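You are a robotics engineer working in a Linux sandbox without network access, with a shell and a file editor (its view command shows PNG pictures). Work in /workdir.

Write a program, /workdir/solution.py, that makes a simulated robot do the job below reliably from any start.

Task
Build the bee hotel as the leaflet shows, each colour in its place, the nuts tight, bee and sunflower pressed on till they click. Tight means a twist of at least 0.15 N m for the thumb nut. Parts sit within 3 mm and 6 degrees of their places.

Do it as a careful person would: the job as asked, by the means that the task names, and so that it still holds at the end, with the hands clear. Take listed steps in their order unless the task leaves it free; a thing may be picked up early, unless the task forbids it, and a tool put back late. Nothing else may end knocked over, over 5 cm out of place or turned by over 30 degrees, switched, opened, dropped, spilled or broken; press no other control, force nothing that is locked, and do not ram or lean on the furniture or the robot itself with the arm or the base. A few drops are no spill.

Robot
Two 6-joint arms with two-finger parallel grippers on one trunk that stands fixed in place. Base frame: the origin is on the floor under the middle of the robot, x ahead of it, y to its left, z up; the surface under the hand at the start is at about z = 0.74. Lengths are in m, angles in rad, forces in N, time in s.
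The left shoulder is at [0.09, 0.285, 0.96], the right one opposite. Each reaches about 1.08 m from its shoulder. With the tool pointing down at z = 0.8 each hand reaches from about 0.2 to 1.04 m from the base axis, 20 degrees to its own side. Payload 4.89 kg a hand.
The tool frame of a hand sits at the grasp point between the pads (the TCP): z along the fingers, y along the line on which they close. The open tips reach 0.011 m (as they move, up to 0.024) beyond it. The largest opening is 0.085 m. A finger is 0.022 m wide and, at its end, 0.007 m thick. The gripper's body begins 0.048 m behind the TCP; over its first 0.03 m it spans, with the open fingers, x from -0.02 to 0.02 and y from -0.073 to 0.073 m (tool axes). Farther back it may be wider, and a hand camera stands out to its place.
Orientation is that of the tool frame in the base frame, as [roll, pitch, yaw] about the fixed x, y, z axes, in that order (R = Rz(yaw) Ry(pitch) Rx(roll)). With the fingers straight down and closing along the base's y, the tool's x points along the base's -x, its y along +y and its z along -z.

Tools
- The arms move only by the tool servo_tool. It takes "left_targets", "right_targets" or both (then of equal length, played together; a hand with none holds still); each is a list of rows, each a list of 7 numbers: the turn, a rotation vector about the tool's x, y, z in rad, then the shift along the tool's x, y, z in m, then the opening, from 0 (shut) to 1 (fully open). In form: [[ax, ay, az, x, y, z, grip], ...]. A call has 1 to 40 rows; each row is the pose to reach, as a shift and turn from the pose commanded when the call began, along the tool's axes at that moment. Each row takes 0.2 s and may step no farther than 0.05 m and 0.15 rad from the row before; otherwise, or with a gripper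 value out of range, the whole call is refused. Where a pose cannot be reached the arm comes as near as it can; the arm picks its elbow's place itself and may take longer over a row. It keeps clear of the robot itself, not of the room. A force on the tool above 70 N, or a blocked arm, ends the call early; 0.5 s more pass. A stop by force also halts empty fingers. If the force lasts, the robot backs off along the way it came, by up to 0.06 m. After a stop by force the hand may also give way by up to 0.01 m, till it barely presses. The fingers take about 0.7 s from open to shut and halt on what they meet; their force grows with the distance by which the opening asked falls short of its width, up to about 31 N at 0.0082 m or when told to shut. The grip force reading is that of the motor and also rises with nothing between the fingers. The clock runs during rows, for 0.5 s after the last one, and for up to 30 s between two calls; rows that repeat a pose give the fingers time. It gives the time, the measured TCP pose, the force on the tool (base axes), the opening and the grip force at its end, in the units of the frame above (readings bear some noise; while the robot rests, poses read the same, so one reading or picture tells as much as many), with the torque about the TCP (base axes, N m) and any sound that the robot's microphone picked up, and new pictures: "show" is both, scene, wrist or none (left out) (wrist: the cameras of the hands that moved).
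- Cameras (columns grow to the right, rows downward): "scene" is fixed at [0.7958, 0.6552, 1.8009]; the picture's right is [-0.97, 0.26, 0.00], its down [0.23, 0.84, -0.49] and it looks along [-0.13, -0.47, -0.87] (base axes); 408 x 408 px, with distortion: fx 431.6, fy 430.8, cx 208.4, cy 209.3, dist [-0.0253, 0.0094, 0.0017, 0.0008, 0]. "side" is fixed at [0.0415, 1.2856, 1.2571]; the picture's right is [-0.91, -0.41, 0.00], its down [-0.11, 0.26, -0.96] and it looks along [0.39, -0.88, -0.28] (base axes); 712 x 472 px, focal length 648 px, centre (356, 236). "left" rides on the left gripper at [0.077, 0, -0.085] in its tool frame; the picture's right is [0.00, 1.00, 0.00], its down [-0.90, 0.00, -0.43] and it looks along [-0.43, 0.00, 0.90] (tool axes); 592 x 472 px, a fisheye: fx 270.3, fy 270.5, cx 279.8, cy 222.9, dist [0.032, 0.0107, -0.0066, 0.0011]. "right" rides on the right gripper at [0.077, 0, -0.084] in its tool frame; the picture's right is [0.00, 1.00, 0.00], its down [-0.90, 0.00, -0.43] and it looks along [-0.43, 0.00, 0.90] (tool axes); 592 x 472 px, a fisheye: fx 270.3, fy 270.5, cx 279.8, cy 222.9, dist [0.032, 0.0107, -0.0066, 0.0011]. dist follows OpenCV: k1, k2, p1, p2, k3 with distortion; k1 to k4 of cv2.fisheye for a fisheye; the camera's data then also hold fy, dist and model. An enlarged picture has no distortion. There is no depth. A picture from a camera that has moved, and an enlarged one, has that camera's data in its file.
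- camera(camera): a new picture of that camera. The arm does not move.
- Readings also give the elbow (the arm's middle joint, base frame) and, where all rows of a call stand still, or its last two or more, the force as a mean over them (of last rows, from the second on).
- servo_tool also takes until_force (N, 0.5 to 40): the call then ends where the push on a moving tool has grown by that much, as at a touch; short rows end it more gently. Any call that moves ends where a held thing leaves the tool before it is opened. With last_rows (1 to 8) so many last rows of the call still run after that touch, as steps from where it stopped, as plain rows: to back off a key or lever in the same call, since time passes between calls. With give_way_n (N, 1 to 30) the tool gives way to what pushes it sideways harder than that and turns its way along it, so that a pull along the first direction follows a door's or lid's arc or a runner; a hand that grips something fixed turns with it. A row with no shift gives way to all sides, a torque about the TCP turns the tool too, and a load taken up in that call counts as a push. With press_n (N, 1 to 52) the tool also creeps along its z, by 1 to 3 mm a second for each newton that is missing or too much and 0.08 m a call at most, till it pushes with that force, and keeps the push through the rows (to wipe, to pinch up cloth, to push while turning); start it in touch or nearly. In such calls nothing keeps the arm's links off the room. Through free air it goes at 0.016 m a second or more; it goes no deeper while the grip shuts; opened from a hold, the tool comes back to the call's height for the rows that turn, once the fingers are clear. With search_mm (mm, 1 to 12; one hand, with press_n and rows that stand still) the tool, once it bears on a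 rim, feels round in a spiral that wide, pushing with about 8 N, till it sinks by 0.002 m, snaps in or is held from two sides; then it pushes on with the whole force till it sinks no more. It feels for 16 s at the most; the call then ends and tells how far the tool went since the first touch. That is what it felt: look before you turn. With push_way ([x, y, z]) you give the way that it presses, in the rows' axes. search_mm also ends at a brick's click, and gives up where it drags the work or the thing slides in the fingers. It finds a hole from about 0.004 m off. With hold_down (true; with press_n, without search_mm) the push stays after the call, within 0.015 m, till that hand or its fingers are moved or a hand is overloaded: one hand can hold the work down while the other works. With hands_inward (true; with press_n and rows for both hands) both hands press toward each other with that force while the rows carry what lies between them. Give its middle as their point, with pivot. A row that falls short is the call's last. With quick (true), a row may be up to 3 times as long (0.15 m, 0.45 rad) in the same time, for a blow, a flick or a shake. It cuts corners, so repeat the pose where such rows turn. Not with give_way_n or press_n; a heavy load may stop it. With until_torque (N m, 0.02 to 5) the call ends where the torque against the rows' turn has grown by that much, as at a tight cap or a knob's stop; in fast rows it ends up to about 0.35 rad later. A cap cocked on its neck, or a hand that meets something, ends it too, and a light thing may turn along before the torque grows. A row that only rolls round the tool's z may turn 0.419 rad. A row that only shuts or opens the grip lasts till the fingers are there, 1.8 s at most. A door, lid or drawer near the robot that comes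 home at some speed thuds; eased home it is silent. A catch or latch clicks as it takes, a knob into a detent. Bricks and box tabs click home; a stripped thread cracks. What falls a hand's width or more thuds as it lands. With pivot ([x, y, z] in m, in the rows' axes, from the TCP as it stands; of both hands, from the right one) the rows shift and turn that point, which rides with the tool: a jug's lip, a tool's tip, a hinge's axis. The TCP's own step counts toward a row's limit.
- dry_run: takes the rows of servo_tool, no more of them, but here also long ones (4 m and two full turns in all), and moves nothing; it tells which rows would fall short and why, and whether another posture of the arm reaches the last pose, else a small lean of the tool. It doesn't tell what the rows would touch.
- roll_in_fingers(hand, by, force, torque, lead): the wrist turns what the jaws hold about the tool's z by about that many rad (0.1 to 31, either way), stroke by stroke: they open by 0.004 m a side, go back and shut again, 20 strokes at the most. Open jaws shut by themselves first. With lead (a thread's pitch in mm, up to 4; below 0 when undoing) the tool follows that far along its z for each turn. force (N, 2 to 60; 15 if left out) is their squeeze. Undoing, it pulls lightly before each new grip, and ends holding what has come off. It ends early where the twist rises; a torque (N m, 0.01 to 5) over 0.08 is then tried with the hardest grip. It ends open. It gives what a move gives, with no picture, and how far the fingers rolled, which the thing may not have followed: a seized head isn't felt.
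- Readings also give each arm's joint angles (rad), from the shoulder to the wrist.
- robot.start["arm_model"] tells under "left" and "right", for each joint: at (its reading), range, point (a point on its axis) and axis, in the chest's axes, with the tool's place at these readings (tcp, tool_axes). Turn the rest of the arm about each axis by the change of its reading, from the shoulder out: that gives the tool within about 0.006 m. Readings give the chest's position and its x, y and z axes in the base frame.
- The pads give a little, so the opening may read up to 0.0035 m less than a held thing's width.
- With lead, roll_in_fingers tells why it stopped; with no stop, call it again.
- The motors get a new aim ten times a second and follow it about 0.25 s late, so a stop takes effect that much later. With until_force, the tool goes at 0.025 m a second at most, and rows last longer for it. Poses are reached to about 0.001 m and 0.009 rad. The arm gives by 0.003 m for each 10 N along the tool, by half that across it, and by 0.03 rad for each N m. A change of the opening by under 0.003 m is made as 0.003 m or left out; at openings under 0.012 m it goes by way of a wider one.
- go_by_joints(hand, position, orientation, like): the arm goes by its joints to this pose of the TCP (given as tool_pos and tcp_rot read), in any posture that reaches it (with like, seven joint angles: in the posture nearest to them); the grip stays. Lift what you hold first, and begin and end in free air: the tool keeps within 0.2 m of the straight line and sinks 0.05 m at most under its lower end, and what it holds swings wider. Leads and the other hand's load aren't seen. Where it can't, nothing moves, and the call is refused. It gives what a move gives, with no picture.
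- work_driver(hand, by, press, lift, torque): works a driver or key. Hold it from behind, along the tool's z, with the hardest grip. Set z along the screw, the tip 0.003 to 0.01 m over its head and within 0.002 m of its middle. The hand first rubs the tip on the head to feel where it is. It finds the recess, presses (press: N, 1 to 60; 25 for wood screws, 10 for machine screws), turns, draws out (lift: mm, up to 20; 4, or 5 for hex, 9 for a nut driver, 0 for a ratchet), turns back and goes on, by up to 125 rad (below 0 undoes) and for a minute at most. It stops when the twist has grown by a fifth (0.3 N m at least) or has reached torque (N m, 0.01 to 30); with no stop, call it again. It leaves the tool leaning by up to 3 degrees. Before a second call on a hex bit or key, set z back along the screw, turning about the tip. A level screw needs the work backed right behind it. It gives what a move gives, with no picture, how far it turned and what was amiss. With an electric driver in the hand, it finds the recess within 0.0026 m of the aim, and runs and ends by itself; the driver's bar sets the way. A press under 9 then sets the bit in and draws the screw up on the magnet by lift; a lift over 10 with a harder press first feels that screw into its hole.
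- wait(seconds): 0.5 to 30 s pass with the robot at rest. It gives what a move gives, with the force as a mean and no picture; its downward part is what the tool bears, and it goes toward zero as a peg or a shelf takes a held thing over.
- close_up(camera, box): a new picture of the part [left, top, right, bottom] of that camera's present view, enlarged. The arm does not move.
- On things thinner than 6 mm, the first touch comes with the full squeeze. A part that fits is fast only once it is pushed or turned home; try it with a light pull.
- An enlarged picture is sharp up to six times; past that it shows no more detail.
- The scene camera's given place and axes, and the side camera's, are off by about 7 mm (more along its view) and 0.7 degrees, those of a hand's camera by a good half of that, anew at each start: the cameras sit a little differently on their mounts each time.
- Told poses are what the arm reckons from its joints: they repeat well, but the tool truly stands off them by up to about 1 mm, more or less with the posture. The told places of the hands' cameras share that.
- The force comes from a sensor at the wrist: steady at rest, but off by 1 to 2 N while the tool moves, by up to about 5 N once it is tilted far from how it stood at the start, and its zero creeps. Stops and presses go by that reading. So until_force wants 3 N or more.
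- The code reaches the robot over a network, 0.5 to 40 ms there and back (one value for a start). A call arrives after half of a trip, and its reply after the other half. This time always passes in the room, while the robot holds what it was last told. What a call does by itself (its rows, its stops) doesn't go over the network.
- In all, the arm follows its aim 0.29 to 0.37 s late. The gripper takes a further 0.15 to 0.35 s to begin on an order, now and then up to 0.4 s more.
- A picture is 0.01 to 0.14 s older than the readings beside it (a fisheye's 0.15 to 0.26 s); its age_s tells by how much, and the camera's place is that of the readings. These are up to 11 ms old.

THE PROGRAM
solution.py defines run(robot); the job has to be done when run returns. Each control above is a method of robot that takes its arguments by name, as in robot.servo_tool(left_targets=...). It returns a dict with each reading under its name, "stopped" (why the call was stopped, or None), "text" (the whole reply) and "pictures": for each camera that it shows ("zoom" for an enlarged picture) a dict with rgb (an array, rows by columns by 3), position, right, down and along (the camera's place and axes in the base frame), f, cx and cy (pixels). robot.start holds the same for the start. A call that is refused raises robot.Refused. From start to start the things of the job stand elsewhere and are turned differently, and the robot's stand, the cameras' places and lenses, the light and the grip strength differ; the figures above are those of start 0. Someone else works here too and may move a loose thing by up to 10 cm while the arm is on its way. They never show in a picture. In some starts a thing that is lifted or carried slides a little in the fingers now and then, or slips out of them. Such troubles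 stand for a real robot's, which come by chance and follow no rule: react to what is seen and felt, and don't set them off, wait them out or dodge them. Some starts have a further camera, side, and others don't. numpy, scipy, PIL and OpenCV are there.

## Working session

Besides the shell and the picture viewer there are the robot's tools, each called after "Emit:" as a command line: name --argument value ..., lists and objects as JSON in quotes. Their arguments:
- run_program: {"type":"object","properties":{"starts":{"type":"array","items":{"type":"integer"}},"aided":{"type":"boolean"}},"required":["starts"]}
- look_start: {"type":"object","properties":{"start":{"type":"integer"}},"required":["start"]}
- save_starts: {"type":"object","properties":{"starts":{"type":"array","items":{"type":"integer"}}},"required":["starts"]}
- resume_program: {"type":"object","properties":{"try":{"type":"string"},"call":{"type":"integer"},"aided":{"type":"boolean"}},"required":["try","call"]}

Start 0 reads:
time_s: 0.0
left_tool_pos: [0.6134, 0.4051, 0.998]
left_tcp_rot: [-3.14, 0.0, 3.141]
left_ft_force: [0.0, 0.0, 0.0]
left_torque: [0.0, 0.0, 0.0]
left_grip_width: 0.0851
left_grip_force: 0.1
left_joint angles: [-0.218, 0.166, 0.0, 1.766, 1.932, 1.569, -0.218]
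left_elbow: [0.1298, 0.4282, 1.3789]
right_tool_pos: [0.5518, -0.0972, 1.0868]
right_tcp_rot: [3.14, 0.0, 3.14]
right_ft_force: [0.0, 0.0, 0.0]
right_torque: [0.0, 0.0, 0.0]
right_grip_width: 0.0851
right_grip_force: 0.1
right_joint angles: [0.351, 0.197, 0.0, 1.496, 1.695, 1.569, 0.351]
right_elbow: [0.136, -0.3851, 1.3772]
chest position: [-0.0, 0.0003, 0.9601]
chest axes: [[1.0, -0.0002, 0.0], [0.0002, 1.0, 0.0], [0.0, 0.0, 1.0]]
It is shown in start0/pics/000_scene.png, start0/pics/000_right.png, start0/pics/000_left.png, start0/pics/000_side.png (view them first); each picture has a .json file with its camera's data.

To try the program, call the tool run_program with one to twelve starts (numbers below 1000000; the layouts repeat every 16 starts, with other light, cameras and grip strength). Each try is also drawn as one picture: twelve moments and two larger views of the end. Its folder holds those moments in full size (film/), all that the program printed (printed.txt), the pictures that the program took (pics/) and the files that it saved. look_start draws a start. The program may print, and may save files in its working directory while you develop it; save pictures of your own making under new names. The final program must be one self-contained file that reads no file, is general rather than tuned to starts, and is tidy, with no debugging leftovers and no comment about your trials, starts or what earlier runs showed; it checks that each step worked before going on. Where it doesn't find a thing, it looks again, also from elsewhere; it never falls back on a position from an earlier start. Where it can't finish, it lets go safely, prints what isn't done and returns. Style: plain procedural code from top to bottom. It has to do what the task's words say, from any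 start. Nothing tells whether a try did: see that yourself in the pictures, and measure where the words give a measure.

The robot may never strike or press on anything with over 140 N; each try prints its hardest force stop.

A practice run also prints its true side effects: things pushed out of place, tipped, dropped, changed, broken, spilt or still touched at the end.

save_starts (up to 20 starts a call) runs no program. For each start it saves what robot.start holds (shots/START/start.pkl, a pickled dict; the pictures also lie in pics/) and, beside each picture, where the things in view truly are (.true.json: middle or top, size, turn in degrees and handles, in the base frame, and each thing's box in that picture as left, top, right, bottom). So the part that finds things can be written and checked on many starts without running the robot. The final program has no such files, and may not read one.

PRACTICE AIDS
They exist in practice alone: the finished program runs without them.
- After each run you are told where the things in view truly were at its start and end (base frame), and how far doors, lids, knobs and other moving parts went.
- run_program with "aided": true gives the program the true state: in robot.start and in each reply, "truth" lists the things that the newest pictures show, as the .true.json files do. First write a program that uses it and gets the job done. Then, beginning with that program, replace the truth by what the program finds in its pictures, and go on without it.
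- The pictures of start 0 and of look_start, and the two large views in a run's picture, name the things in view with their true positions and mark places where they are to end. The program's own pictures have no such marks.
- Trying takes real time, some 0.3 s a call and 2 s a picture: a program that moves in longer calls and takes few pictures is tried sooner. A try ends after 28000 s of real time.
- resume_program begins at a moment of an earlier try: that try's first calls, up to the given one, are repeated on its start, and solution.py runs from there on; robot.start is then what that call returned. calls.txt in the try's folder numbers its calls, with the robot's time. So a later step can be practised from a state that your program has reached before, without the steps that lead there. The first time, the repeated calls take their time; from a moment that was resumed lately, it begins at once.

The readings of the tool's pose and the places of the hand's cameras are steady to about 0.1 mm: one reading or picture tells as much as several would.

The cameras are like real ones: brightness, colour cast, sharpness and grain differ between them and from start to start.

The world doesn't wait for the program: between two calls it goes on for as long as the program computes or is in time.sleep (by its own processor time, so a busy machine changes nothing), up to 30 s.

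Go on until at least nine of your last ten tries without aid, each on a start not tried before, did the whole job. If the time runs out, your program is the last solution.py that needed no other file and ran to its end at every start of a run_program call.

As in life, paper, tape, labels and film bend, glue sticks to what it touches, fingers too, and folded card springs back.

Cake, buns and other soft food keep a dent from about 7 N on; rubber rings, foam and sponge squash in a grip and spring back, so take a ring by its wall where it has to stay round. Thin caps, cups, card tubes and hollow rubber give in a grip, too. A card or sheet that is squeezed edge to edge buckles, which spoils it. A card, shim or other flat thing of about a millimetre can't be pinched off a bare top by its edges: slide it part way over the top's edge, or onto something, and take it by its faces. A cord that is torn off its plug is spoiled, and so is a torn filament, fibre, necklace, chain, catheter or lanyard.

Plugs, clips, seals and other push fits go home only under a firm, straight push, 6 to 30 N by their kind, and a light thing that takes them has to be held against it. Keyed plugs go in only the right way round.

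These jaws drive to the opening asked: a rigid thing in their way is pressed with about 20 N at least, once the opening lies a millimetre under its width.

```bash
cd /workdir; ls -laR . | head -60; nproc; free -g; python3 -c "import cv2, numpy, scipy; print(cv2.__version__, numpy.__version__, scipy.__version__)"
```

```text
.:
total 16
drwxr-xr-x  4 agent agent 4096 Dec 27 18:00 .
drwxr-xr-x 22 root  root  4096 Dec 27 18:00 ..
drwxr-xr-x  2 agent agent 4096 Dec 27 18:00 pics
drwxr-xr-x  3 agent agent 4096 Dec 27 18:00 start0

./pics:
total 8
drwxr-xr-x 2 agent agent 4096 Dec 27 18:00 .
drwxr-xr-x 4 agent agent 4096 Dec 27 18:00 ..

./start0:
total 12
drwxr-xr-x 3 agent agent 4096 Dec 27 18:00 .
drwxr-xr-x 4 agent agent 4096 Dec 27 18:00 ..
drwxr-xr-x 2 agent agent 4096 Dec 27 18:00 pics

./start0/pics:
total 1548
drwxr-xr-x 2 agent agent   4096 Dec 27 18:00 .
drwxr-xr-x 3 agent agent   4096 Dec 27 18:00 ..
-rw-r--r-- 1 agent agent    270 Jan  1  1970 000_left.json
-rw-r--r-- 1 agent agent 402289 Jan  1  1970 000_left.png
-rw-r--r-- 1 agent agent    271 Jan  1  1970 000_right.json
-rw-r--r-- 1 agent agent 376109 Jan  1  1970 000_right.png
-rw-r--r-- 1 agent agent    276 Jan  1  1970 000_scene.json
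-rw-r--r-- 1 agent agent 247506 Jan  1  1970 000_scene.png
-rw-r--r-- 1 agent agent    199 Jan  1  1970 000_side.json
-rw-r--r-- 1 agent agent 526628 Jan  1  1970 000_side.png
2
               total        used        free      shared  buff/cache   available
Mem:               3           0           3           0           0           3
Swap:              0           0           0
4.12.0 2.3.5 1.16.1
```

View /workdir/start0/pics/000_scene.png

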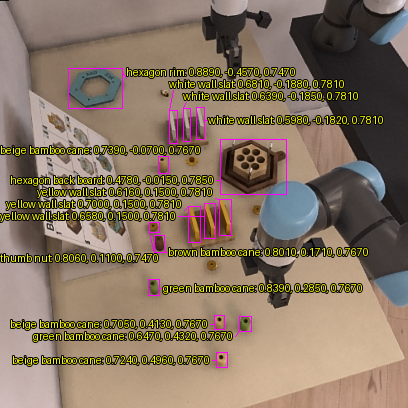

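View /workdir/start0/pics/000_right.png

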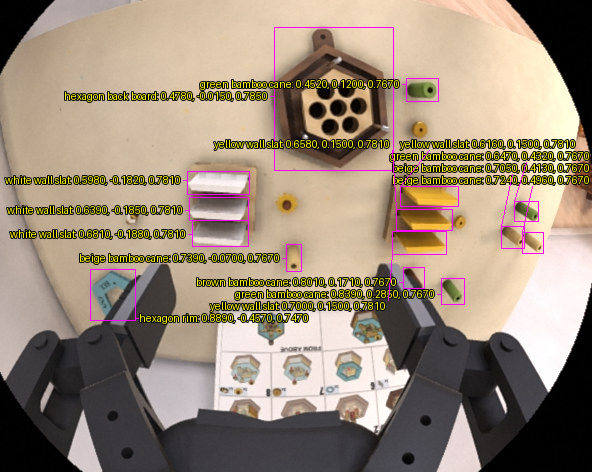

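View /workdir/start0/pics/000_left.png

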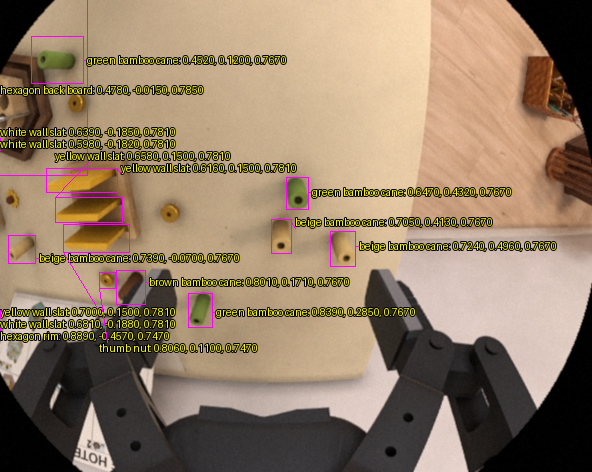

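View /workdir/start0/pics/000_side.png

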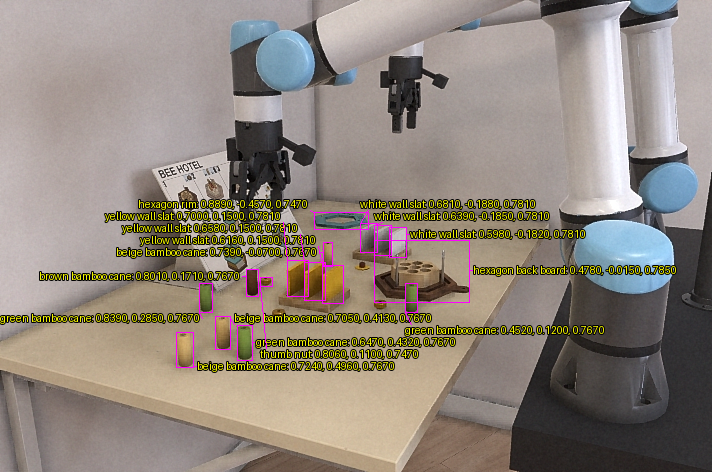

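Emit:
save_starts --starts '[0,1,2,3,4,5,6,7,8,9,10,11,12,13,14,15]'

```text
shots/0: start.pkl, pics/000_scene.true.json, pics/000_right.true.json, pics/000_left.true.json, pics/000_side.true.json
shots/1: start.pkl, pics/000_scene.true.json, pics/000_right.true.json, pics/000_left.true.json, pics/000_side.true.json
shots/2: start.pkl, pics/000_scene.true.json, pics/000_right.true.json, pics/000_left.true.json, pics/000_side.true.json
shots/3: start.pkl, pics/000_scene.true.json, pics/000_right.true.json, pics/000_left.true.json, pics/000_side.true.json
shots/4: start.pkl, pics/000_scene.true.json, pics/000_right.true.json, pics/000_left.true.json, pics/000_side.true.json
shots/5: start.pkl, pics/000_scene.true.json, pics/000_right.true.json, pics/000_left.true.json, pics/000_side.true.json
shots/6: start.pkl, pics/000_scene.true.json, pics/000_right.true.json, pics/000_left.true.json, pics/000_side.true.json
shots/7: start.pkl, pics/000_scene.true.json, pics/000_right.true.json, pics/000_left.true.json, pics/000_side.true.json
shots/8: start.pkl, pics/000_scene.true.json, pics/000_right.true.json, pics/000_left.true.json, pics/000_side.true.json
shots/9: start.pkl, pics/000_scene.true.json, pics/000_right.true.json, pics/000_left.true.json, pics/000_side.true.json
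shots/10: start.pkl, pics/000_scene.true.json, pics/000_right.true.json, pics/000_left.true.json, pics/000_side.true.json
shots/11: start.pkl, pics/000_scene.true.json, pics/000_right.true.json, pics/000_left.true.json, pics/000_side.true.json
shots/12: start.pkl, pics/000_scene.true.json, pics/000_right.true.json, pics/000_left.true.json, pics/000_side.true.json
shots/13: start.pkl, pics/000_scene.true.json, pics/000_right.true.json, pics/000_left.true.json, pics/000_side.true.json
shots/14: start.pkl, pics/000_scene.true.json, pics/000_right.true.json, pics/000_left.true.json, pics/000_side.true.json
shots/15: start.pkl, pics/000_scene.true.json, pics/000_right.true.json, pics/000_left.true.json, pics/000_side.true.json
```

```bash
cd /workdir; cat start0/pics/*.json; ls -R shots | head -40
```

```text
{"position": [0.5353, 0.4051, 1.0816], "right": [-0.0005, 1.0, -0.0013], "down": [0.9029, 0.001, 0.4297], "along": [0.4297, -0.001, -0.9029], "f": 270.3, "cx": 279.8, "cy": 222.9, "fy": 270.5, "dist": [0.032, 0.0107, -0.0066, 0.0011], "model": "fisheye", "age_s": 0.184}{"position": [0.4751, -0.0971, 1.1706], "right": [0.0008, 1.0, 0.0012], "down": [0.9026, -0.0013, 0.4305], "along": [0.4305, 0.0007, -0.9026], "f": 270.3, "cx": 279.8, "cy": 222.9, "fy": 270.5, "dist": [0.032, 0.0107, -0.0066, 0.0011], "model": "fisheye", "age_s": 0.179}{"position": [0.7958, 0.6552, 1.8009], "right": [-0.9655, 0.2603, 0.0], "down": [0.2271, 0.8426, -0.4883], "along": [-0.1271, -0.4715, -0.8727], "f": 431.6, "cx": 208.4, "cy": 209.3, "fy": 430.8, "dist": [-0.0253, 0.0094, 0.0017, 0.0008, 0], "model": "radial", "age_s": 0.116}{"position": [0.0415, 1.2856, 1.2571], "right": [-0.9123, -0.4096, 0.0], "down": [-0.1149, 0.2559, -0.9598], "along": [0.3932, -0.8756, -0.2805], "f": 648.4, "cx": 356.0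, "cy": 236.0, "age_s": 0.129}shots:
0
1
10
11
12
13
14
15
2
3
4
5
6
7
8
9

shots/0:
pics
start.pkl

shots/0/pics:
000_left.json
000_left.png
000_left.true.json
000_right.json
000_right.png
000_right.true.json
000_scene.json
000_scene.png
000_scene.true.json
000_side.json
000_side.png
000_side.true.json

shots/1:
pics
start.pkl
```

```bash
cd /workdir; cat shots/0/pics/000_scene.true.json; echo; cat shots/0/pics/000_right.true.json; echo; python3 -c "
import pickle
s=pickle.load(open('shots/0/start.pkl','rb'))
for k,v in s.items():
    if k=='pictures':
        for c,p in v.items(): print(c,{a:(b.shape if a=='rgb' else b) for a,b in p.items()})
    else: print(k,v)
"
```

```text
{"time_s": 0.0, "things": [{"name": "hexagon back board", "centre": [0.478, -0.015, 0.785], "size": [0.164, 0.215, 0.09], "yaw": 99.0, "tilt": 0, "foot_top_z": [0.74, 0.83], "box": [220, 139, 286, 194]}, {"name": "brown bamboo cane", "centre": [0.801, 0.171, 0.767], "size": [0.024, 0.022, 0.055], "yaw": 94.0, "tilt": 0, "foot_top_z": [0.74, 0.795], "box": [154, 235, 164, 252]}, {"name": "beige bamboo cane", "centre": [0.724, 0.496, 0.767], "size": [0.024, 0.022, 0.055], "yaw": 24.0, "tilt": 0, "foot_top_z": [0.74, 0.795], "box": [216, 352, 227, 367]}, {"name": "green bamboo cane", "centre": [0.839, 0.285, 0.767], "size": [0.024, 0.022, 0.055], "yaw": -66.0, "tilt": 0, "foot_top_z": [0.74, 0.795], "box": [148, 279, 159, 295]}, {"name": "beige bamboo cane", "centre": [0.705, 0.413, 0.767], "size": [0.024, 0.022, 0.055], "yaw": 133.0, "tilt": 0, "foot_top_z": [0.74, 0.795], "box": [214, 315, 224, 329]}, {"name": "green bamboo cane", "centre": [0.452, 0.12, 0.767], "size": [0.024, 0.022, 0.055], "yaw": -70.0, "tilt": 0, "foot_top_z": [0.74, 0.795]}, {"name": "beige bamboo cane", "centre": [0.739, -0.07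, 0.767], "size": [0.024, 0.022, 0.055], "yaw": -67.0, "tilt": 0, "foot_top_z": [0.74, 0.795], "box": [158, 156, 168, 173]}, {"name": "green bamboo cane", "centre": [0.647, 0.432, 0.767], "size": [0.024, 0.022, 0.055], "yaw": 101.0, "tilt": 0, "foot_top_z": [0.74, 0.795], "box": [239, 316, 251, 331]}, {"name": "yellow wall slat", "centre": [0.616, 0.15, 0.781], "size": [0.08, 0.01, 0.066], "yaw": -90.0, "tilt": 0, "foot_top_z": [0.748, 0.814], "box": [219, 199, 231, 235]}, {"name": "yellow wall slat", "centre": [0.658, 0.15, 0.781], "size": [0.08, 0.01, 0.066], "yaw": -90.0, "tilt": 0, "foot_top_z": [0.748, 0.814], "box": [204, 203, 215, 238]}, {"name": "yellow wall slat", "centre": [0.7, 0.15, 0.781], "size": [0.08, 0.01, 0.066], "yaw": -90.0, "tilt": 0, "foot_top_z": [0.748, 0.814], "box": [188, 206, 200, 242]}, {"name": "white wall slat", "centre": [0.598, -0.182, 0.781], "size": [0.08, 0.01, 0.066], "yaw": -95.0, "tilt": 0, "foot_top_z": [0.748, 0.814], "box": [196, 107, 204, 139]}, {"name": "white wall slat", "centre": [0.639, -0.185, 0.781], "size": [0.08, 0.01, 0.066], "yaw": -95.0, "tilt": 0, "foot_top_z": [0.748, 0.814], "box": [183, 108, 190, 141]}, {"name": "white wall slat", "centre": [0.681, -0.188, 0.781], "size": [0.08, 0.01, 0.066], "yaw": -95.0, "tilt": 0, "foot_top_z": [0.748, 0.814], "box": [169, 110, 177, 143]}, {"name": "hexagon rim", "centre": [0.889, -0.457, 0.747], "size": [0.156, 0.179, 0.015], "yaw": -28.0, "tilt": 0, "foot_top_z": [0.74, 0.755], "box": [68, 68, 122, 108]}, {"name": "thumb nut", "centre": [0.806, 0.11, 0.747], "size": [0.026, 0.026, 0.014], "yaw": -76.0, "tilt": 0, "foot_top_z": [0.74, 0.754], "box": [149, 222, 159, 232]}]}
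{"time_s": 0.0, "things": [{"name": "hexagon back board", "centre": [0.478, -0.015, 0.785], "size": [0.164, 0.215, 0.09], "yaw": 99.0, "tilt": 0, "foot_top_z": [0.74, 0.83], "box": [274, 27, 393, 170]}, {"name": "brown bamboo cane", "centre": [0.801, 0.171, 0.767], "size": [0.024, 0.022, 0.055], "yaw": 94.0, "tilt": 0, "foot_top_z": [0.74, 0.795], "box": [403, 267, 424, 288]}, {"name": "beige bamboo cane", "centre": [0.724, 0.496, 0.767], "size": [0.024, 0.022, 0.055], "yaw": 24.0, "tilt": 0, "foot_top_z": [0.74, 0.795], "box": [522, 232, 543, 253]}, {"name": "green bamboo cane", "centre": [0.839, 0.285, 0.767], "size": [0.024, 0.022, 0.055], "yaw": -66.0, "tilt": 0, "foot_top_z": [0.74, 0.795], "box": [441, 278, 464, 304]}, {"name": "beige bamboo cane", "centre": [0.705, 0.413, 0.767], "size": [0.024, 0.022, 0.055], "yaw": 133.0, "tilt": 0, "foot_top_z": [0.74, 0.795], "box": [501, 226, 524, 248]}, {"name": "green bamboo cane", "centre": [0.452, 0.12, 0.767], "size": [0.024, 0.022, 0.055], "yaw": -70.0, "tilt": 0, "foot_top_z": [0.74, 0.795], "box": [406, 78, 438, 101]}, {"name": "beige bamboo cane", "centre": [0.739, -0.07, 0.767], "size": [0.024, 0.022, 0.055], "yaw": -67.0, "tilt": 0, "foot_top_z": [0.74, 0.795], "box": [286, 244, 301, 271]}, {"name": "green bamboo cane", "centre": [0.647, 0.432, 0.767], "size": [0.024, 0.022, 0.055], "yaw": 101.0, "tilt": 0, "foot_top_z": [0.74, 0.795], "box": [514, 201, 538, 221]}, {"name": "yellow wall slat", "centre": [0.616, 0.15, 0.781], "size": [0.08, 0.01, 0.066], "yaw": -90.0, "tilt": 0, "foot_top_z": [0.748, 0.814], "box": [400, 186, 458, 206]}, {"name": "yellow wall slat", "centre": [0.658, 0.15, 0.781], "size": [0.08, 0.01, 0.066], "yaw": -90.0, "tilt": 0, "foot_top_z": [0.748, 0.814], "box": [396, 209, 452, 230]}, {"name":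 "yellow wall slat", "centre": [0.7, 0.15, 0.781], "size": [0.08, 0.01, 0.066], "yaw": -90.0, "tilt": 0, "foot_top_z": [0.748, 0.814], "box": [392, 231, 446, 254]}, {"name": "white wall slat", "centre": [0.598, -0.182, 0.781], "size": [0.08, 0.01, 0.066], "yaw": -95.0, "tilt": 0, "foot_top_z": [0.748, 0.814], "box": [187, 171, 249, 194]}, {"name": "white wall slat", "centre": [0.639, -0.185, 0.781], "size": [0.08, 0.01, 0.066], "yaw": -95.0, "tilt": 0, "foot_top_z": [0.748, 0.814], "box": [189, 197, 248, 220]}, {"name": "white wall slat", "centre": [0.681, -0.188, 0.781], "size": [0.08, 0.01, 0.066], "yaw": -95.0, "tilt": 0, "foot_top_z": [0.748, 0.814], "box": [192, 220, 248, 246]}, {"name": "hexagon rim", "centre": [0.889, -0.457, 0.747], "size": [0.156, 0.179, 0.015], "yaw": -28.0, "tilt": 0, "foot_top_z": [0.74, 0.755], "box": [90, 269, 135, 320]}, {"name": "thumb nut", "centre": [0.806, 0.11, 0.747], "size": [0.026, 0.026, 0.014], "yaw": -76.0, "tilt": 0, "foot_top_z": [0.74, 0.754]}]}
stopped None
text time_s: 0.0
left_tool_pos: [0.6134, 0.4051, 0.998]
left_tcp_rot: [-3.14, 0.0, 3.141]
left_ft_force: [0.0, 0.0, 0.0]
left_torque: [0.0, 0.0, 0.0]
left_grip_width: 0.0851
left_grip_force: 0.1
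left_joint angles: [-0.218, 0.166, 0.0, 1.766, 1.932, 1.569, -0.218]
left_elbow: [0.1298, 0.4282, 1.3789]
right_tool_pos: [0.5518, -0.0972, 1.0868]
right_tcp_rot: [3.14, 0.0, 3.14]
right_ft_force: [0.0, 0.0, 0.0]
right_torque: [0.0, 0.0, 0.0]
right_grip_width: 0.0851
right_grip_force: 0.1
right_joint angles: [0.351, 0.197, 0.0, 1.496, 1.695, 1.569, 0.351]
right_elbow: [0.136, -0.3851, 1.3772]
chest position: [-0.0, 0.0003, 0.9601]
chest axes: [[1.0, -0.0002, 0.0], [0.0002, 1.0, 0.0], [0.0, 0.0, 1.0]]
time_s 0.0
left_tool_pos [0.6134, 0.4051, 0.998]
left_tcp_rot [-3.14, 0.0, 3.141]
left_ft_force [0.0, 0.0, 0.0]
left_torque [0.0, 0.0, 0.0]
left_grip_width 0.0851
left_grip_force 0.1
left_joint angles [-0.218, 0.166, 0.0, 1.766, 1.932, 1.569, -0.218]
left_elbow [0.1298, 0.4282, 1.3789]
right_tool_pos [0.5518, -0.0972, 1.0868]
right_tcp_rot [3.14, 0.0, 3.14]
right_ft_force [0.0, 0.0, 0.0]
right_torque [0.0, 0.0, 0.0]
right_grip_width 0.0851
right_grip_force 0.1
right_joint angles [0.351, 0.197, 0.0, 1.496, 1.695, 1.569, 0.351]
right_elbow [0.136, -0.3851, 1.3772]
chest position [-0.0, 0.0003, 0.9601]
chest axes [[1.0, -0.0002, 0.0], [0.0002, 1.0, 0.0], [0.0, 0.0, 1.0]]
scene {'position': array([0.7958, 0.6552, 1.8009]), 'right': array([-0.9655,  0.2603,  0.    ]), 'down': array([ 0.2271,  0.8426, -0.4883]), 'along': array([-0.1271, -0.4715, -0.8727]), 'f': 431.6, 'cx': 208.4, 'cy': 209.3, 'fy': 430.8, 'dist': array([-0.0253,  0.0094,  0.0017,  0.0008,  0.    ]), 'model': 'radial', 'age_s': 0.116, 'rgb': (408, 408, 3)}
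right {'position': array([ 0.4751, -0.0971,  1.1706]), 'right': array([8.0e-04, 1.0e+00, 1.2e-03]), 'down': array([ 0.9026, -0.0013,  0.4305]), 'along': array([ 4.305e-01,  7.000e-04, -9.026e-01]), 'f': 270.3, 'cx': 279.8, 'cy': 222.9, 'fy': 270.5, 'dist': array([ 0.032 ,  0.0107, -0.0066,  0.0011]), 'model': 'fisheye', 'age_s': 0.179, 'rgb': (472, 592, 3)}
left {'position': array([0.5353, 0.4051, 1.0816]), 'right': array([-5.0e-04,  1.0e+00, -1.3e-03]), 'down': array([0.9029, 0.001 , 0.4297]), 'along': array([ 0.4297, -0.001 , -0.9029]), 'f': 270.3, 'cx': 279.8, 'cy': 222.9, 'fy': 270.5, 'dist': array([ 0.032 ,  0.0107, -0.0066,  0.0011]), 'model': 'fisheye', 'age_s': 0.184, 'rgb': (472, 592, 3)}
side {'position': array([0.0415, 1.2856, 1.2571]), 'right': array([-0.9123, -0.4096,  0.    ]), 'down': array([-0.1149,  0.2559, -0.9598]), 'along': array([ 0.3932, -0.8756, -0.2805]), 'f': 648.4, 'cx': 356.0, 'cy': 236.0, 'age_s': 0.129, 'rgb': (472, 712, 3)}
arm_model {'left': {'at': [-0.21852, 0.1665, 0.0, 1.76645, 1.93243, 1.56975, -0.21782], 'range': [[-2.96706, 2.96706], [-1.65806, 1.95477], [0.0, 0.0], [0.03491, 2.86234], [-1.15192, 4.76475], [-2.96706, 2.96706], [-3.05433, 3.05433]], 'point': [[0.06, 0.42, 0.0], [0.0899, 0.2853, 0.0], [0.0899, 0.2853, 0.0], [0.1303, 0.4284, 0.4191], [0.4882, 0.5079, 0.2802], [0.5157, 0.3839, 0.2802], [0.6133, 0.4055, 0.1801]], 'axis': [[0.0, 0.0, -1.0], [-0.2168, 0.9762, 0.0], [0.0, 0.0, 0.0], [-0.2168, 0.9762, 0.0], [0.2168, -0.9762, 0.0], [0.9762, 0.2168, -0.0006], [0.0004, 0.0011, 1.0]], 'slides': [False, False, False, False, False, False, False], 'tcp': [0.6132, 0.4053, 0.0381], 'tool_axes': [[-1.0, -0.0007, 0.0004], [-0.0007, 1.0, -0.0011], [-0.0004, -0.0011, -1.0]]}, 'right': {'at': [0.35081, 0.19809, 0.0, 1.4954, 1.69437, 1.56992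, 0.35151], 'range': [[-2.96706, 2.96706], [-1.65806, 1.95477], [0.0, 0.0], [0.03491, 2.86234], [-1.15192, 4.76475], [-2.96706, 2.96706], [-3.05433, 3.05433]], 'point': [[0.06, -0.42, 0.0], [0.0126, -0.2904, 0.0], [0.0126, -0.2904, 0.0], [0.1361, -0.3847, 0.4167], [0.5015, -0.251, 0.3687], [0.4578, -0.1317, 0.3687], [0.5518, -0.0972, 0.2688]], 'axis': [[0.0, 0.0, 1.0], [-0.3437, 0.9391, 0.0], [0.0, 0.0, 0.0], [-0.3437, 0.9391, 0.0], [0.3437, -0.9391, 0.0], [-0.9391, -0.3437, -0.0009], [0.0005, 0.0012, -1.0]], 'slides': [False, False, False, False, False, False, False], 'tcp': [0.5519, -0.097, 0.1268], 'tool_axes': [[-1.0, 0.0007, -0.0005], [0.0007, 1.0, 0.0012], [0.0005, 0.0012, -1.0]]}}
```

```bash
cd /workdir; python3 -c "
import json,glob
for s in range(16):
    T={}
    for f in glob.glob(f'shots/{s}/pics/*.true.json'):
        for t in json.load(open(f))['things']:
            T[(t['name'],tuple(t['centre']))]=t
    print('---',s)
    for k in sorted(T): 
        t=T[k]; print('  ',t['name'],t['centre'],t['size'],t['yaw'],t['tilt'],t['foot_top_z'],{a:b for a,b in t.items() if a not in ('name','centre','size','yaw','tilt','foot_top_z','box')})
" | head -120
python3 -c "
from PIL import Image
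for n,c in (('a','scene'),):
    im=Image.new('RGB',(408*4,408*4))
    for s in range(16):
        im.paste(Image.open(f'shots/{s}/pics/000_{c}.png'),(408*(s%4),408*(s//4)))
    im.save('pics/all_scene.png')
"
```

```text
--- 0
   beige bamboo cane [0.705, 0.413, 0.767] [0.024, 0.022, 0.055] 133.0 0 [0.74, 0.795] {}
   beige bamboo cane [0.724, 0.496, 0.767] [0.024, 0.022, 0.055] 24.0 0 [0.74, 0.795] {}
   beige bamboo cane [0.739, -0.07, 0.767] [0.024, 0.022, 0.055] -67.0 0 [0.74, 0.795] {}
   brown bamboo cane [0.801, 0.171, 0.767] [0.024, 0.022, 0.055] 94.0 0 [0.74, 0.795] {}
   green bamboo cane [0.452, 0.12, 0.767] [0.024, 0.022, 0.055] -70.0 0 [0.74, 0.795] {}
   green bamboo cane [0.647, 0.432, 0.767] [0.024, 0.022, 0.055] 101.0 0 [0.74, 0.795] {}
   green bamboo cane [0.839, 0.285, 0.767] [0.024, 0.022, 0.055] -66.0 0 [0.74, 0.795] {}
   hexagon back board [0.478, -0.015, 0.785] [0.164, 0.215, 0.09] 99.0 0 [0.74, 0.83] {}
   hexagon rim [0.889, -0.457, 0.747] [0.156, 0.179, 0.015] -28.0 0 [0.74, 0.755] {}
   thumb nut [0.806, 0.11, 0.747] [0.026, 0.026, 0.014] -76.0 0 [0.74, 0.754] {}
   white wall slat [0.598, -0.182, 0.781] [0.08, 0.01, 0.066] -95.0 0 [0.748, 0.814] {}
   white wall slat [0.639, -0.185, 0.781] [0.08, 0.01, 0.066] -95.0 0 [0.748, 0.814] {}
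   white wall slat [0.681, -0.188, 0.781] [0.08, 0.01, 0.066] -95.0 0 [0.748, 0.814] {}
   yellow wall slat [0.616, 0.15, 0.781] [0.08, 0.01, 0.066] -90.0 0 [0.748, 0.814] {}
   yellow wall slat [0.658, 0.15, 0.781] [0.08, 0.01, 0.066] -90.0 0 [0.748, 0.814] {}
   yellow wall slat [0.7, 0.15, 0.781] [0.08, 0.01, 0.066] -90.0 0 [0.748, 0.814] {}
--- 1
   beige bamboo cane [0.724, 0.289, 0.767] [0.024, 0.022, 0.055] -85.0 0 [0.74, 0.795] {}
   beige bamboo cane [0.85, 0.279, 0.767] [0.024, 0.022, 0.055] 94.0 0 [0.74, 0.795] {}
   beige bamboo cane [0.951, 0.268, 0.767] [0.024, 0.022, 0.055] 29.0 0 [0.74, 0.795] {}
   brown bamboo cane [0.847, 0.102, 0.767] [0.024, 0.022, 0.055] -25.0 0 [0.74, 0.795] {}
   green bamboo cane [0.587, 0.101, 0.767] [0.024, 0.022, 0.055] 112.0 0 [0.74, 0.795] {}
   green bamboo cane [0.788, 0.373, 0.767] [0.024, 0.022, 0.055] 150.0 0 [0.74, 0.795] {}
   green bamboo cane [0.807, 0.231, 0.767] [0.024, 0.022, 0.055] -48.0 0 [0.74, 0.795] {}
   hexagon back board [0.736, -0.084, 0.785] [0.164, 0.215, 0.09] -108.0 0 [0.74, 0.83] {}
   hexagon rim [0.909, -0.552, 0.747] [0.156, 0.179, 0.015] 90.0 0 [0.74, 0.755] {}
   thumb nut [0.624, 0.251, 0.747] [0.026, 0.026, 0.014] 99.0 0 [0.74, 0.754] {}
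   white wall slat [0.719, -0.324, 0.781] [0.08, 0.01, 0.066] -67.0 0 [0.748, 0.814] {}
   white wall slat [0.758, -0.308, 0.781] [0.08, 0.01, 0.066] -67.0 0 [0.748, 0.814] {}
   white wall slat [0.797, -0.292, 0.781] [0.08, 0.01, 0.066] -67.0 0 [0.748, 0.814] {}
   yellow wall slat [0.682, 0.11, 0.781] [0.08, 0.01, 0.066] -90.0 0 [0.748, 0.814] {}
   yellow wall slat [0.724, 0.11, 0.781] [0.08, 0.01, 0.066] -90.0 0 [0.748, 0.814] {}
   yellow wall slat [0.766, 0.11, 0.781] [0.08, 0.01, 0.066] -90.0 0 [0.748, 0.814] {}
--- 2
   beige bamboo cane [0.608, 0.141, 0.767] [0.024, 0.022, 0.055] -85.0 0 [0.74, 0.795] {}
   beige bamboo cane [0.856, 0.001, 0.767] [0.024, 0.022, 0.055] -165.0 0 [0.74, 0.795] {}
   beige bamboo cane [0.868, 0.301, 0.767] [0.024, 0.022, 0.055] 166.0 0 [0.74, 0.795] {}
   brown bamboo cane [0.758, 0.373, 0.767] [0.024, 0.022, 0.055] 111.0 0 [0.74, 0.795] {}
   green bamboo cane [0.671, 0.315, 0.767] [0.024, 0.022, 0.055] -152.0 0 [0.74, 0.795] {}
   green bamboo cane [0.702, 0.364, 0.767] [0.024, 0.022, 0.055] 78.0 0 [0.74, 0.795] {}
   green bamboo cane [1.02, 0.231, 0.767] [0.024, 0.022, 0.055] 73.0 0 [0.74, 0.795] {}
   hexagon back board [0.627, -0.027, 0.785] [0.164, 0.215, 0.09] 100.0 0 [0.74, 0.83] {}
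   hexagon rim [0.94, -0.418, 0.747] [0.156, 0.179, 0.015] -24.0 0 [0.74, 0.755] {}
   thumb nut [0.929, 0.237, 0.747] [0.026, 0.026, 0.014] 71.0 0 [0.74, 0.754] {}
   white wall slat [0.802, -0.2, 0.781] [0.08, 0.01, 0.066] -88.0 0 [0.748, 0.814] {}
   white wall slat [0.844, -0.198, 0.781] [0.08, 0.01, 0.066] -88.0 0 [0.748, 0.814] {}
   white wall slat [0.886, -0.197, 0.781] [0.08, 0.01, 0.066] -88.0 0 [0.748, 0.814] {}
   yellow wall slat [0.726, 0.21, 0.781] [0.08, 0.01, 0.066] -124.0 0 [0.748, 0.814] {}
   yellow wall slat [0.761, 0.186, 0.781] [0.08, 0.01, 0.066] -124.0 0 [0.748, 0.814] {}
   yellow wall slat [0.795, 0.162, 0.781] [0.08, 0.01, 0.066] -124.0 0 [0.748, 0.814] {}
--- 3
   beige bamboo cane [0.44, 0.403, 0.767] [0.024, 0.022, 0.055] -5.0 0 [0.74, 0.795] {}
   beige bamboo cane [0.591, 0.113, 0.767] [0.024, 0.022, 0.055] -25.0 0 [0.74, 0.795] {}
   beige bamboo cane [0.645, 0.392, 0.767] [0.024, 0.022, 0.055] -27.0 0 [0.74, 0.795] {}
   brown bamboo cane [0.673, 0.319, 0.767] [0.024, 0.022, 0.055] -123.0 0 [0.74, 0.795] {}
   green bamboo cane [0.577, 0.188, 0.767] [0.024, 0.022, 0.055] -180.0 0 [0.74, 0.795] {}
   green bamboo cane [0.83, 0.374, 0.767] [0.024, 0.022, 0.055] -25.0 0 [0.74, 0.795] {}
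   green bamboo cane [0.923, 0.225, 0.767] [0.024, 0.022, 0.055] 161.0 0 [0.74, 0.795] {}
   hexagon back board [0.542, -0.041, 0.785] [0.164, 0.215, 0.09] 85.0 0 [0.74, 0.83] {}
   hexagon rim [0.685, -0.447, 0.747] [0.156, 0.179, 0.015] 6.0 0 [0.74, 0.755] {}
   thumb nut [0.808, 0.05, 0.747] [0.026, 0.026, 0.014] 179.0 0 [0.74, 0.754] {}
   white wall slat [0.744, -0.135, 0.781] [0.08, 0.01, 0.066] -76.0 0 [0.748, 0.814] {}
   white wall slat [0.785, -0.125, 0.781] [0.08, 0.01, 0.066] -76.0 0 [0.748, 0.814] {}
   white wall slat [0.825, -0.114, 0.781] [0.08, 0.01, 0.066] -76.0 0 [0.748, 0.814] {}
   yellow wall slat [0.667, 0.171, 0.781] [0.08, 0.01, 0.066] -94.0 0 [0.748, 0.814] {}
   yellow wall slat [0.709, 0.168, 0.781] [0.08, 0.01, 0.066] -94.0 0 [0.748, 0.814] {}
   yellow wall slat [0.751, 0.165, 0.781] [0.08, 0.01, 0.066] -94.0 0 [0.748, 0.814] {}
--- 4
   beige bamboo cane [0.637, 0.182, 0.767] [0.024, 0.022, 0.055] 79.0 0 [0.74, 0.795] {}
   beige bamboo cane [0.915, 0.097, 0.767] [0.024, 0.022, 0.055] -22.0 0 [0.74, 0.795] {}
   beige bamboo cane [0.95, 0.049, 0.767] [0.024, 0.022, 0.055] 178.0 0 [0.74, 0.795] {}
   brown bamboo cane [0.971, 0.182, 0.767] [0.024, 0.022, 0.055] 155.0 0 [0.74, 0.795] {}
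   green bamboo cane [0.554, 0.016, 0.767] [0.024, 0.022, 0.055] 138.0 0 [0.74, 0.795] {}
   green bamboo cane [0.824, 0.157, 0.767] [0.024, 0.022, 0.055] 4.0 0 [0.74, 0.795] {}
   green bamboo cane [0.882, -0.083, 0.767] [0.024, 0.022, 0.055] 17.0 0 [0.74, 0.795] {}
   hexagon back board [0.727, -0.211, 0.785] [0.164, 0.215, 0.09] -97.0 0 [0.74, 0.83] {}
   hexagon rim [0.871, -0.652, 0.747] [0.156, 0.179, 0.015] -43.0 0 [0.74, 0.755] {}
   thumb nut [0.582, 0.139, 0.747] [0.026, 0.026, 0.014] -22.0 0 [0.74, 0.754] {}
   white wall slat [0.621, -0.389, 0.781] [0.08, 0.01, 0.066] -105.0 0 [0.748, 0.814] {}
   white wall slat [0.662, -0.4, 0.781] [0.08, 0.01, 0.066] -105.0 0 [0.748, 0.814] {}
   white wall slat [0.703, -0.411, 0.781] [0.08, 0.01, 0.066] -105.0 0 [0.748, 0.814] {}
   yellow wall slat [0.677, -0.002, 0.781] [0.08, 0.01, 0.066] -78.0 0 [0.748, 0.814] {}
   yellow wall slat [0.718, 0.007, 0.781] [0.08, 0.01, 0.066] -78.0 0 [0.748, 0.814] {}
   yellow wall slat [0.759, 0.016, 0.781] [0.08, 0.01, 0.066] -78.0 0 [0.748, 0.814] {}
--- 5
   beige bamboo cane [0.497, 0.255, 0.767] [0.024, 0.022, 0.055] -3.0 0 [0.74, 0.795] {}
   beige bamboo cane [0.542, 0.066, 0.767] [0.024, 0.022, 0.055] 50.0 0 [0.74, 0.795] {}
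   beige bamboo cane [0.618, 0.204, 0.767] [0.024, 0.022, 0.055] -45.0 0 [0.74, 0.795] {}
   brown bamboo cane [0.777, 0.418, 0.767] [0.024, 0.022, 0.055] 108.0 0 [0.74, 0.795] {}
   green bamboo cane [0.607, -0.042, 0.767] [0.024, 0.022, 0.055] 104.0 0 [0.74, 0.795] {}
   green bamboo cane [0.732, 0.29, 0.767] [0.024, 0.022, 0.055] -80.0 0 [0.74, 0.795] {}
   green bamboo cane [0.81, 0.166, 0.767] [0.024, 0.022, 0.055] 19.0 0 [0.74, 0.795] {}
   hexagon back board [0.779, -0.143, 0.785] [0.164, 0.215, 0.09] -4.0 0 [0.74, 0.83] {}
   hexagon rim [0.644, -0.601, 0.747] [0.156, 0.179, 0.015] 156.0 0 [0.74, 0.755] {}
   thumb nut [0.644, -0.132, 0.747] [0.026, 0.026, 0.014] -157.0 0 [0.74, 0.754] {}
   white wall slat [0.604, -0.358, 0.781] [0.08, 0.01, 0.066] -69.0 0 [0.748, 0.814] {}
   white wall slat [0.643, -0.343, 0.781] [0.08, 0.01, 0.066] -69.0 0 [0.748, 0.814] {}
   white wall slat [0.682, -0.327, 0.781] [0.08, 0.01, 0.066] -69.0 0 [0.748, 0.814] {}
   yellow wall slat [0.621, 0.097, 0.781] [0.08, 0.01, 0.066] -114.0 0 [0.748, 0.814] {}
   yellow wall slat [0.659, 0.079, 0.781] [0.08, 0.01, 0.066] -114.0 0 [0.748, 0.814] {}
   yellow wall slat [0.697, 0.062, 0.781] [0.08, 0.01, 0.066] -114.0 0 [0.748, 0.814] {}
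--- 6
   beige bamboo cane [0.734, 0.265, 0.767] [0.024, 0.022, 0.055] 36.0 0 [0.74, 0.795] {}
   beige bamboo cane [0.738, 0.402, 0.767] [0.024, 0.022, 0.055] -152.0 0 [0.74, 0.795] {}
   beige bamboo cane [0.84, 0.118, 0.767] [0.024, 0.022, 0.055] 14.0 0 [0.74, 0.795] {}
   brown bamboo cane [0.933, 0.114, 0.767] [0.024, 0.022, 0.055] -89.0 0 [0.74, 0.795] {}
   green bamboo cane [0.536, -0.008, 0.767] [0.024, 0.022, 0.055] -124.0 0 [0.74, 0.795] {}
   green bamboo cane [0.568, 0.251, 0.767] [0.024, 0.022, 0.055] -5.0 0 [0.74, 0.795] {}
   green bamboo cane [0.609, 0.052, 0.767] [0.024, 0.022, 0.055] -36.0 0 [0.74, 0.795] {}
   hexagon back board [0.733, -0.132, 0.785] [0.164, 0.215, 0.09] -88.0 0 [0.74, 0.83] {}
   hexagon rim [0.586, -0.575, 0.747] [0.156, 0.179, 0.015] -36.0 0 [0.74, 0.755] {}
   thumb nut [0.492, 0.123, 0.747] [0.026, 0.026, 0.014] -100.0 0 [0.74, 0.754] {}
   white wall slat [0.629, -0.366, 0.781] [0.08, 0.01, 0.066] -88.0 0 [0.748, 0.814] {}
   white wall slat [0.671, -0.364, 0.781] [0.08, 0.01, 0.066] -88.0 0 [0.748, 0.814] {}
   white wall slat [0.713, -0.363, 0.781] [0.08, 0.01, 0.066] -88.0 0 [0.748, 0.814] {}
   yellow wall slat [0.667, 0.096, 0.781] [0.08, 0.01, 0.066] -93.0 0 [0.748, 0.814] {}
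   yellow wall slat [0.709, 0.094, 0.781] [0.08, 0.01, 0.066] -93.0 0 [0.748, 0.814] {}
   yellow wall slat [0.751, 0.091, 0.781] [0.08, 0.01, 0.066] -93.0 0 [0.748, 0.814] {}
--- 7Exception ignored on flushing sys.stdout:
BrokenPipeError: [Errno 32] Broken pipe
```

View /workdir/pics/all_scene.png

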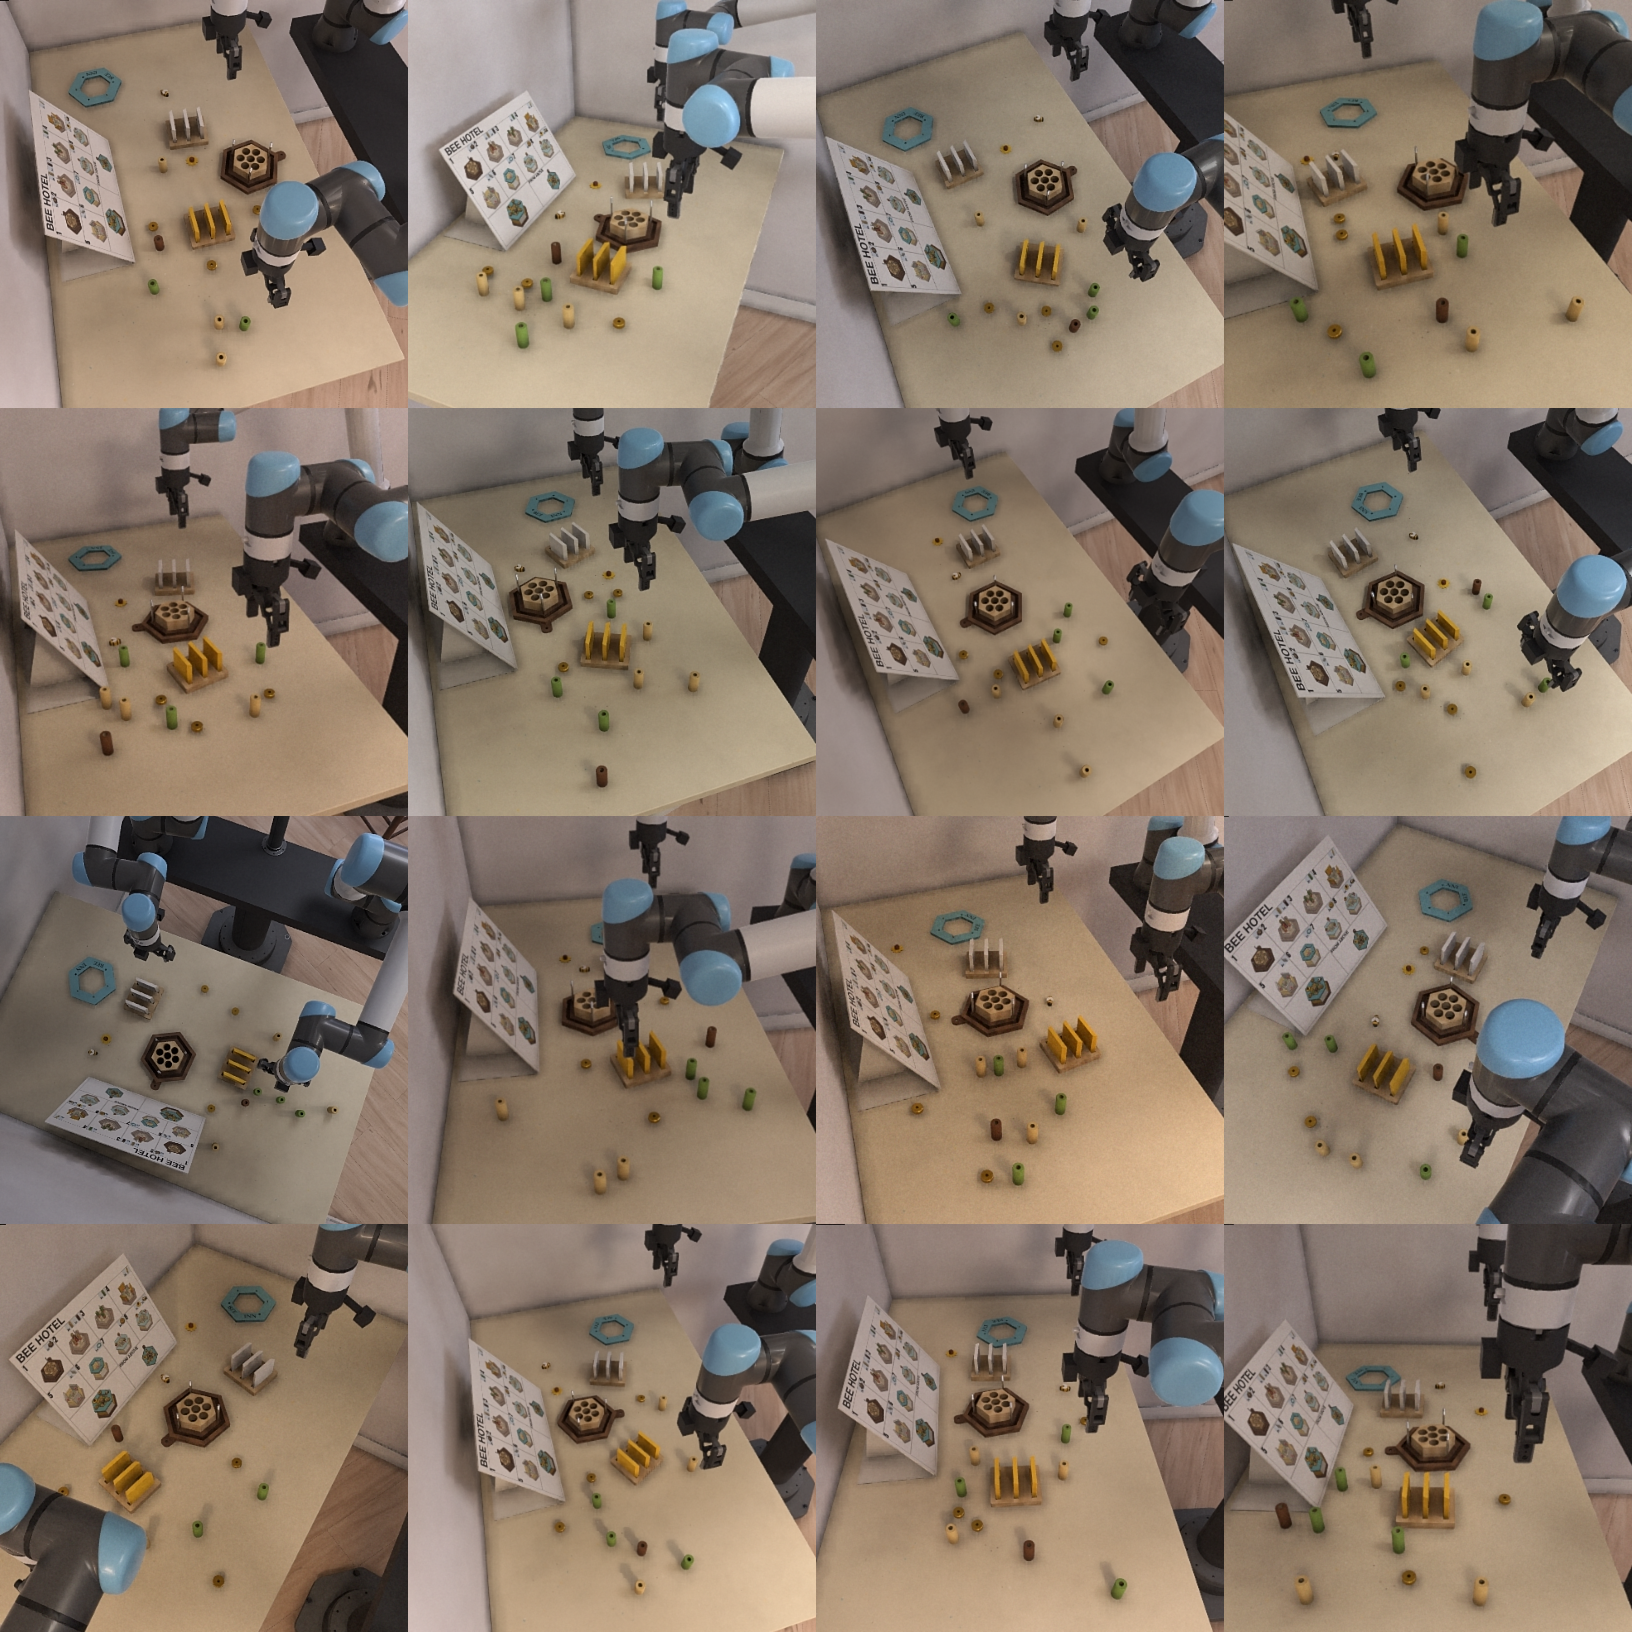

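```bash
mkdir -p /workdir/dev; cd /workdir; cat > dev/base.py <<'EOF'
import numpy as np, cv2, pickle
from scipy.spatial.transform import Rotation as Rot

def rot_of(r, hand):
    return Rot.from_euler('xyz', r[hand + '_tcp_rot']).as_matrix()

def down(yaw, pitch=0.0):
    return (Rot.from_euler('z', yaw) * Rot.from_euler('y', -pitch)).as_matrix() @ np.diag([-1., 1, -1])

class Arm: pass
S = {}
def init(robot):
    for h in ('left', 'right'):
        S[h] = dict(p=np.array(robot.start[h + '_tool_pos']), R=rot_of(robot.start, h), g=1.0)

def move(robot, hand, p=None, R=None, g=None, step=0.045, **kw):
    s = S[hand]
    p = s['p'] if p is None else np.array(p, float)
    R = s['R'] if R is None else R
    g = s['g'] if g is None else g
    d = s['R'].T @ (p - s['p']); w = Rot.from_matrix(s['R'].T @ R).as_rotvec()
    n = int(max(1, np.ceil(np.linalg.norm(d) / step), np.ceil(np.linalg.norm(w) / 0.14)))
    rows = [list(w * k / n) + list(d * k / n) + [g] for k in range(1, n + 1)]
    r = robot.servo_tool(**{hand + '_targets': rows}, **kw)
    s.update(p=p, R=R, g=g)
    return r
EOF
cat dev/base.py > solution.py; cat >> solution.py <<'EOF'

def run(robot):
    init(robot)
    out = []
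    r = move(robot, 'right', [0.80, 0.0, 1.02], down(0, 0.75), show='wrist')
    print(r['text'])
    print({k: type(v) for k, v in r.items()})
    r = robot.close_up(camera='right', box=[150, 60, 450, 300])
    print(r['text'])
    print({k: (v if k != 'rgb' else v.shape) for k, v in r['pictures']['zoom'].items()})
    r = move(robot, 'right', [0.86, 0.0, 1.05], down(0, 0.35), show='wrist')
    r = robot.close_up(camera='right', box=[150, 60, 450, 300])
    r = robot.close_up(camera='scene', box=[20, 80, 140, 270])
    r = move(robot, 'right', [0.53, -0.015, 0.92], down(0, -0.2), show='wrist')
    r = robot.close_up(camera='right', box=[150, 60, 450, 300])
EOF
```

```text
(no output)
```

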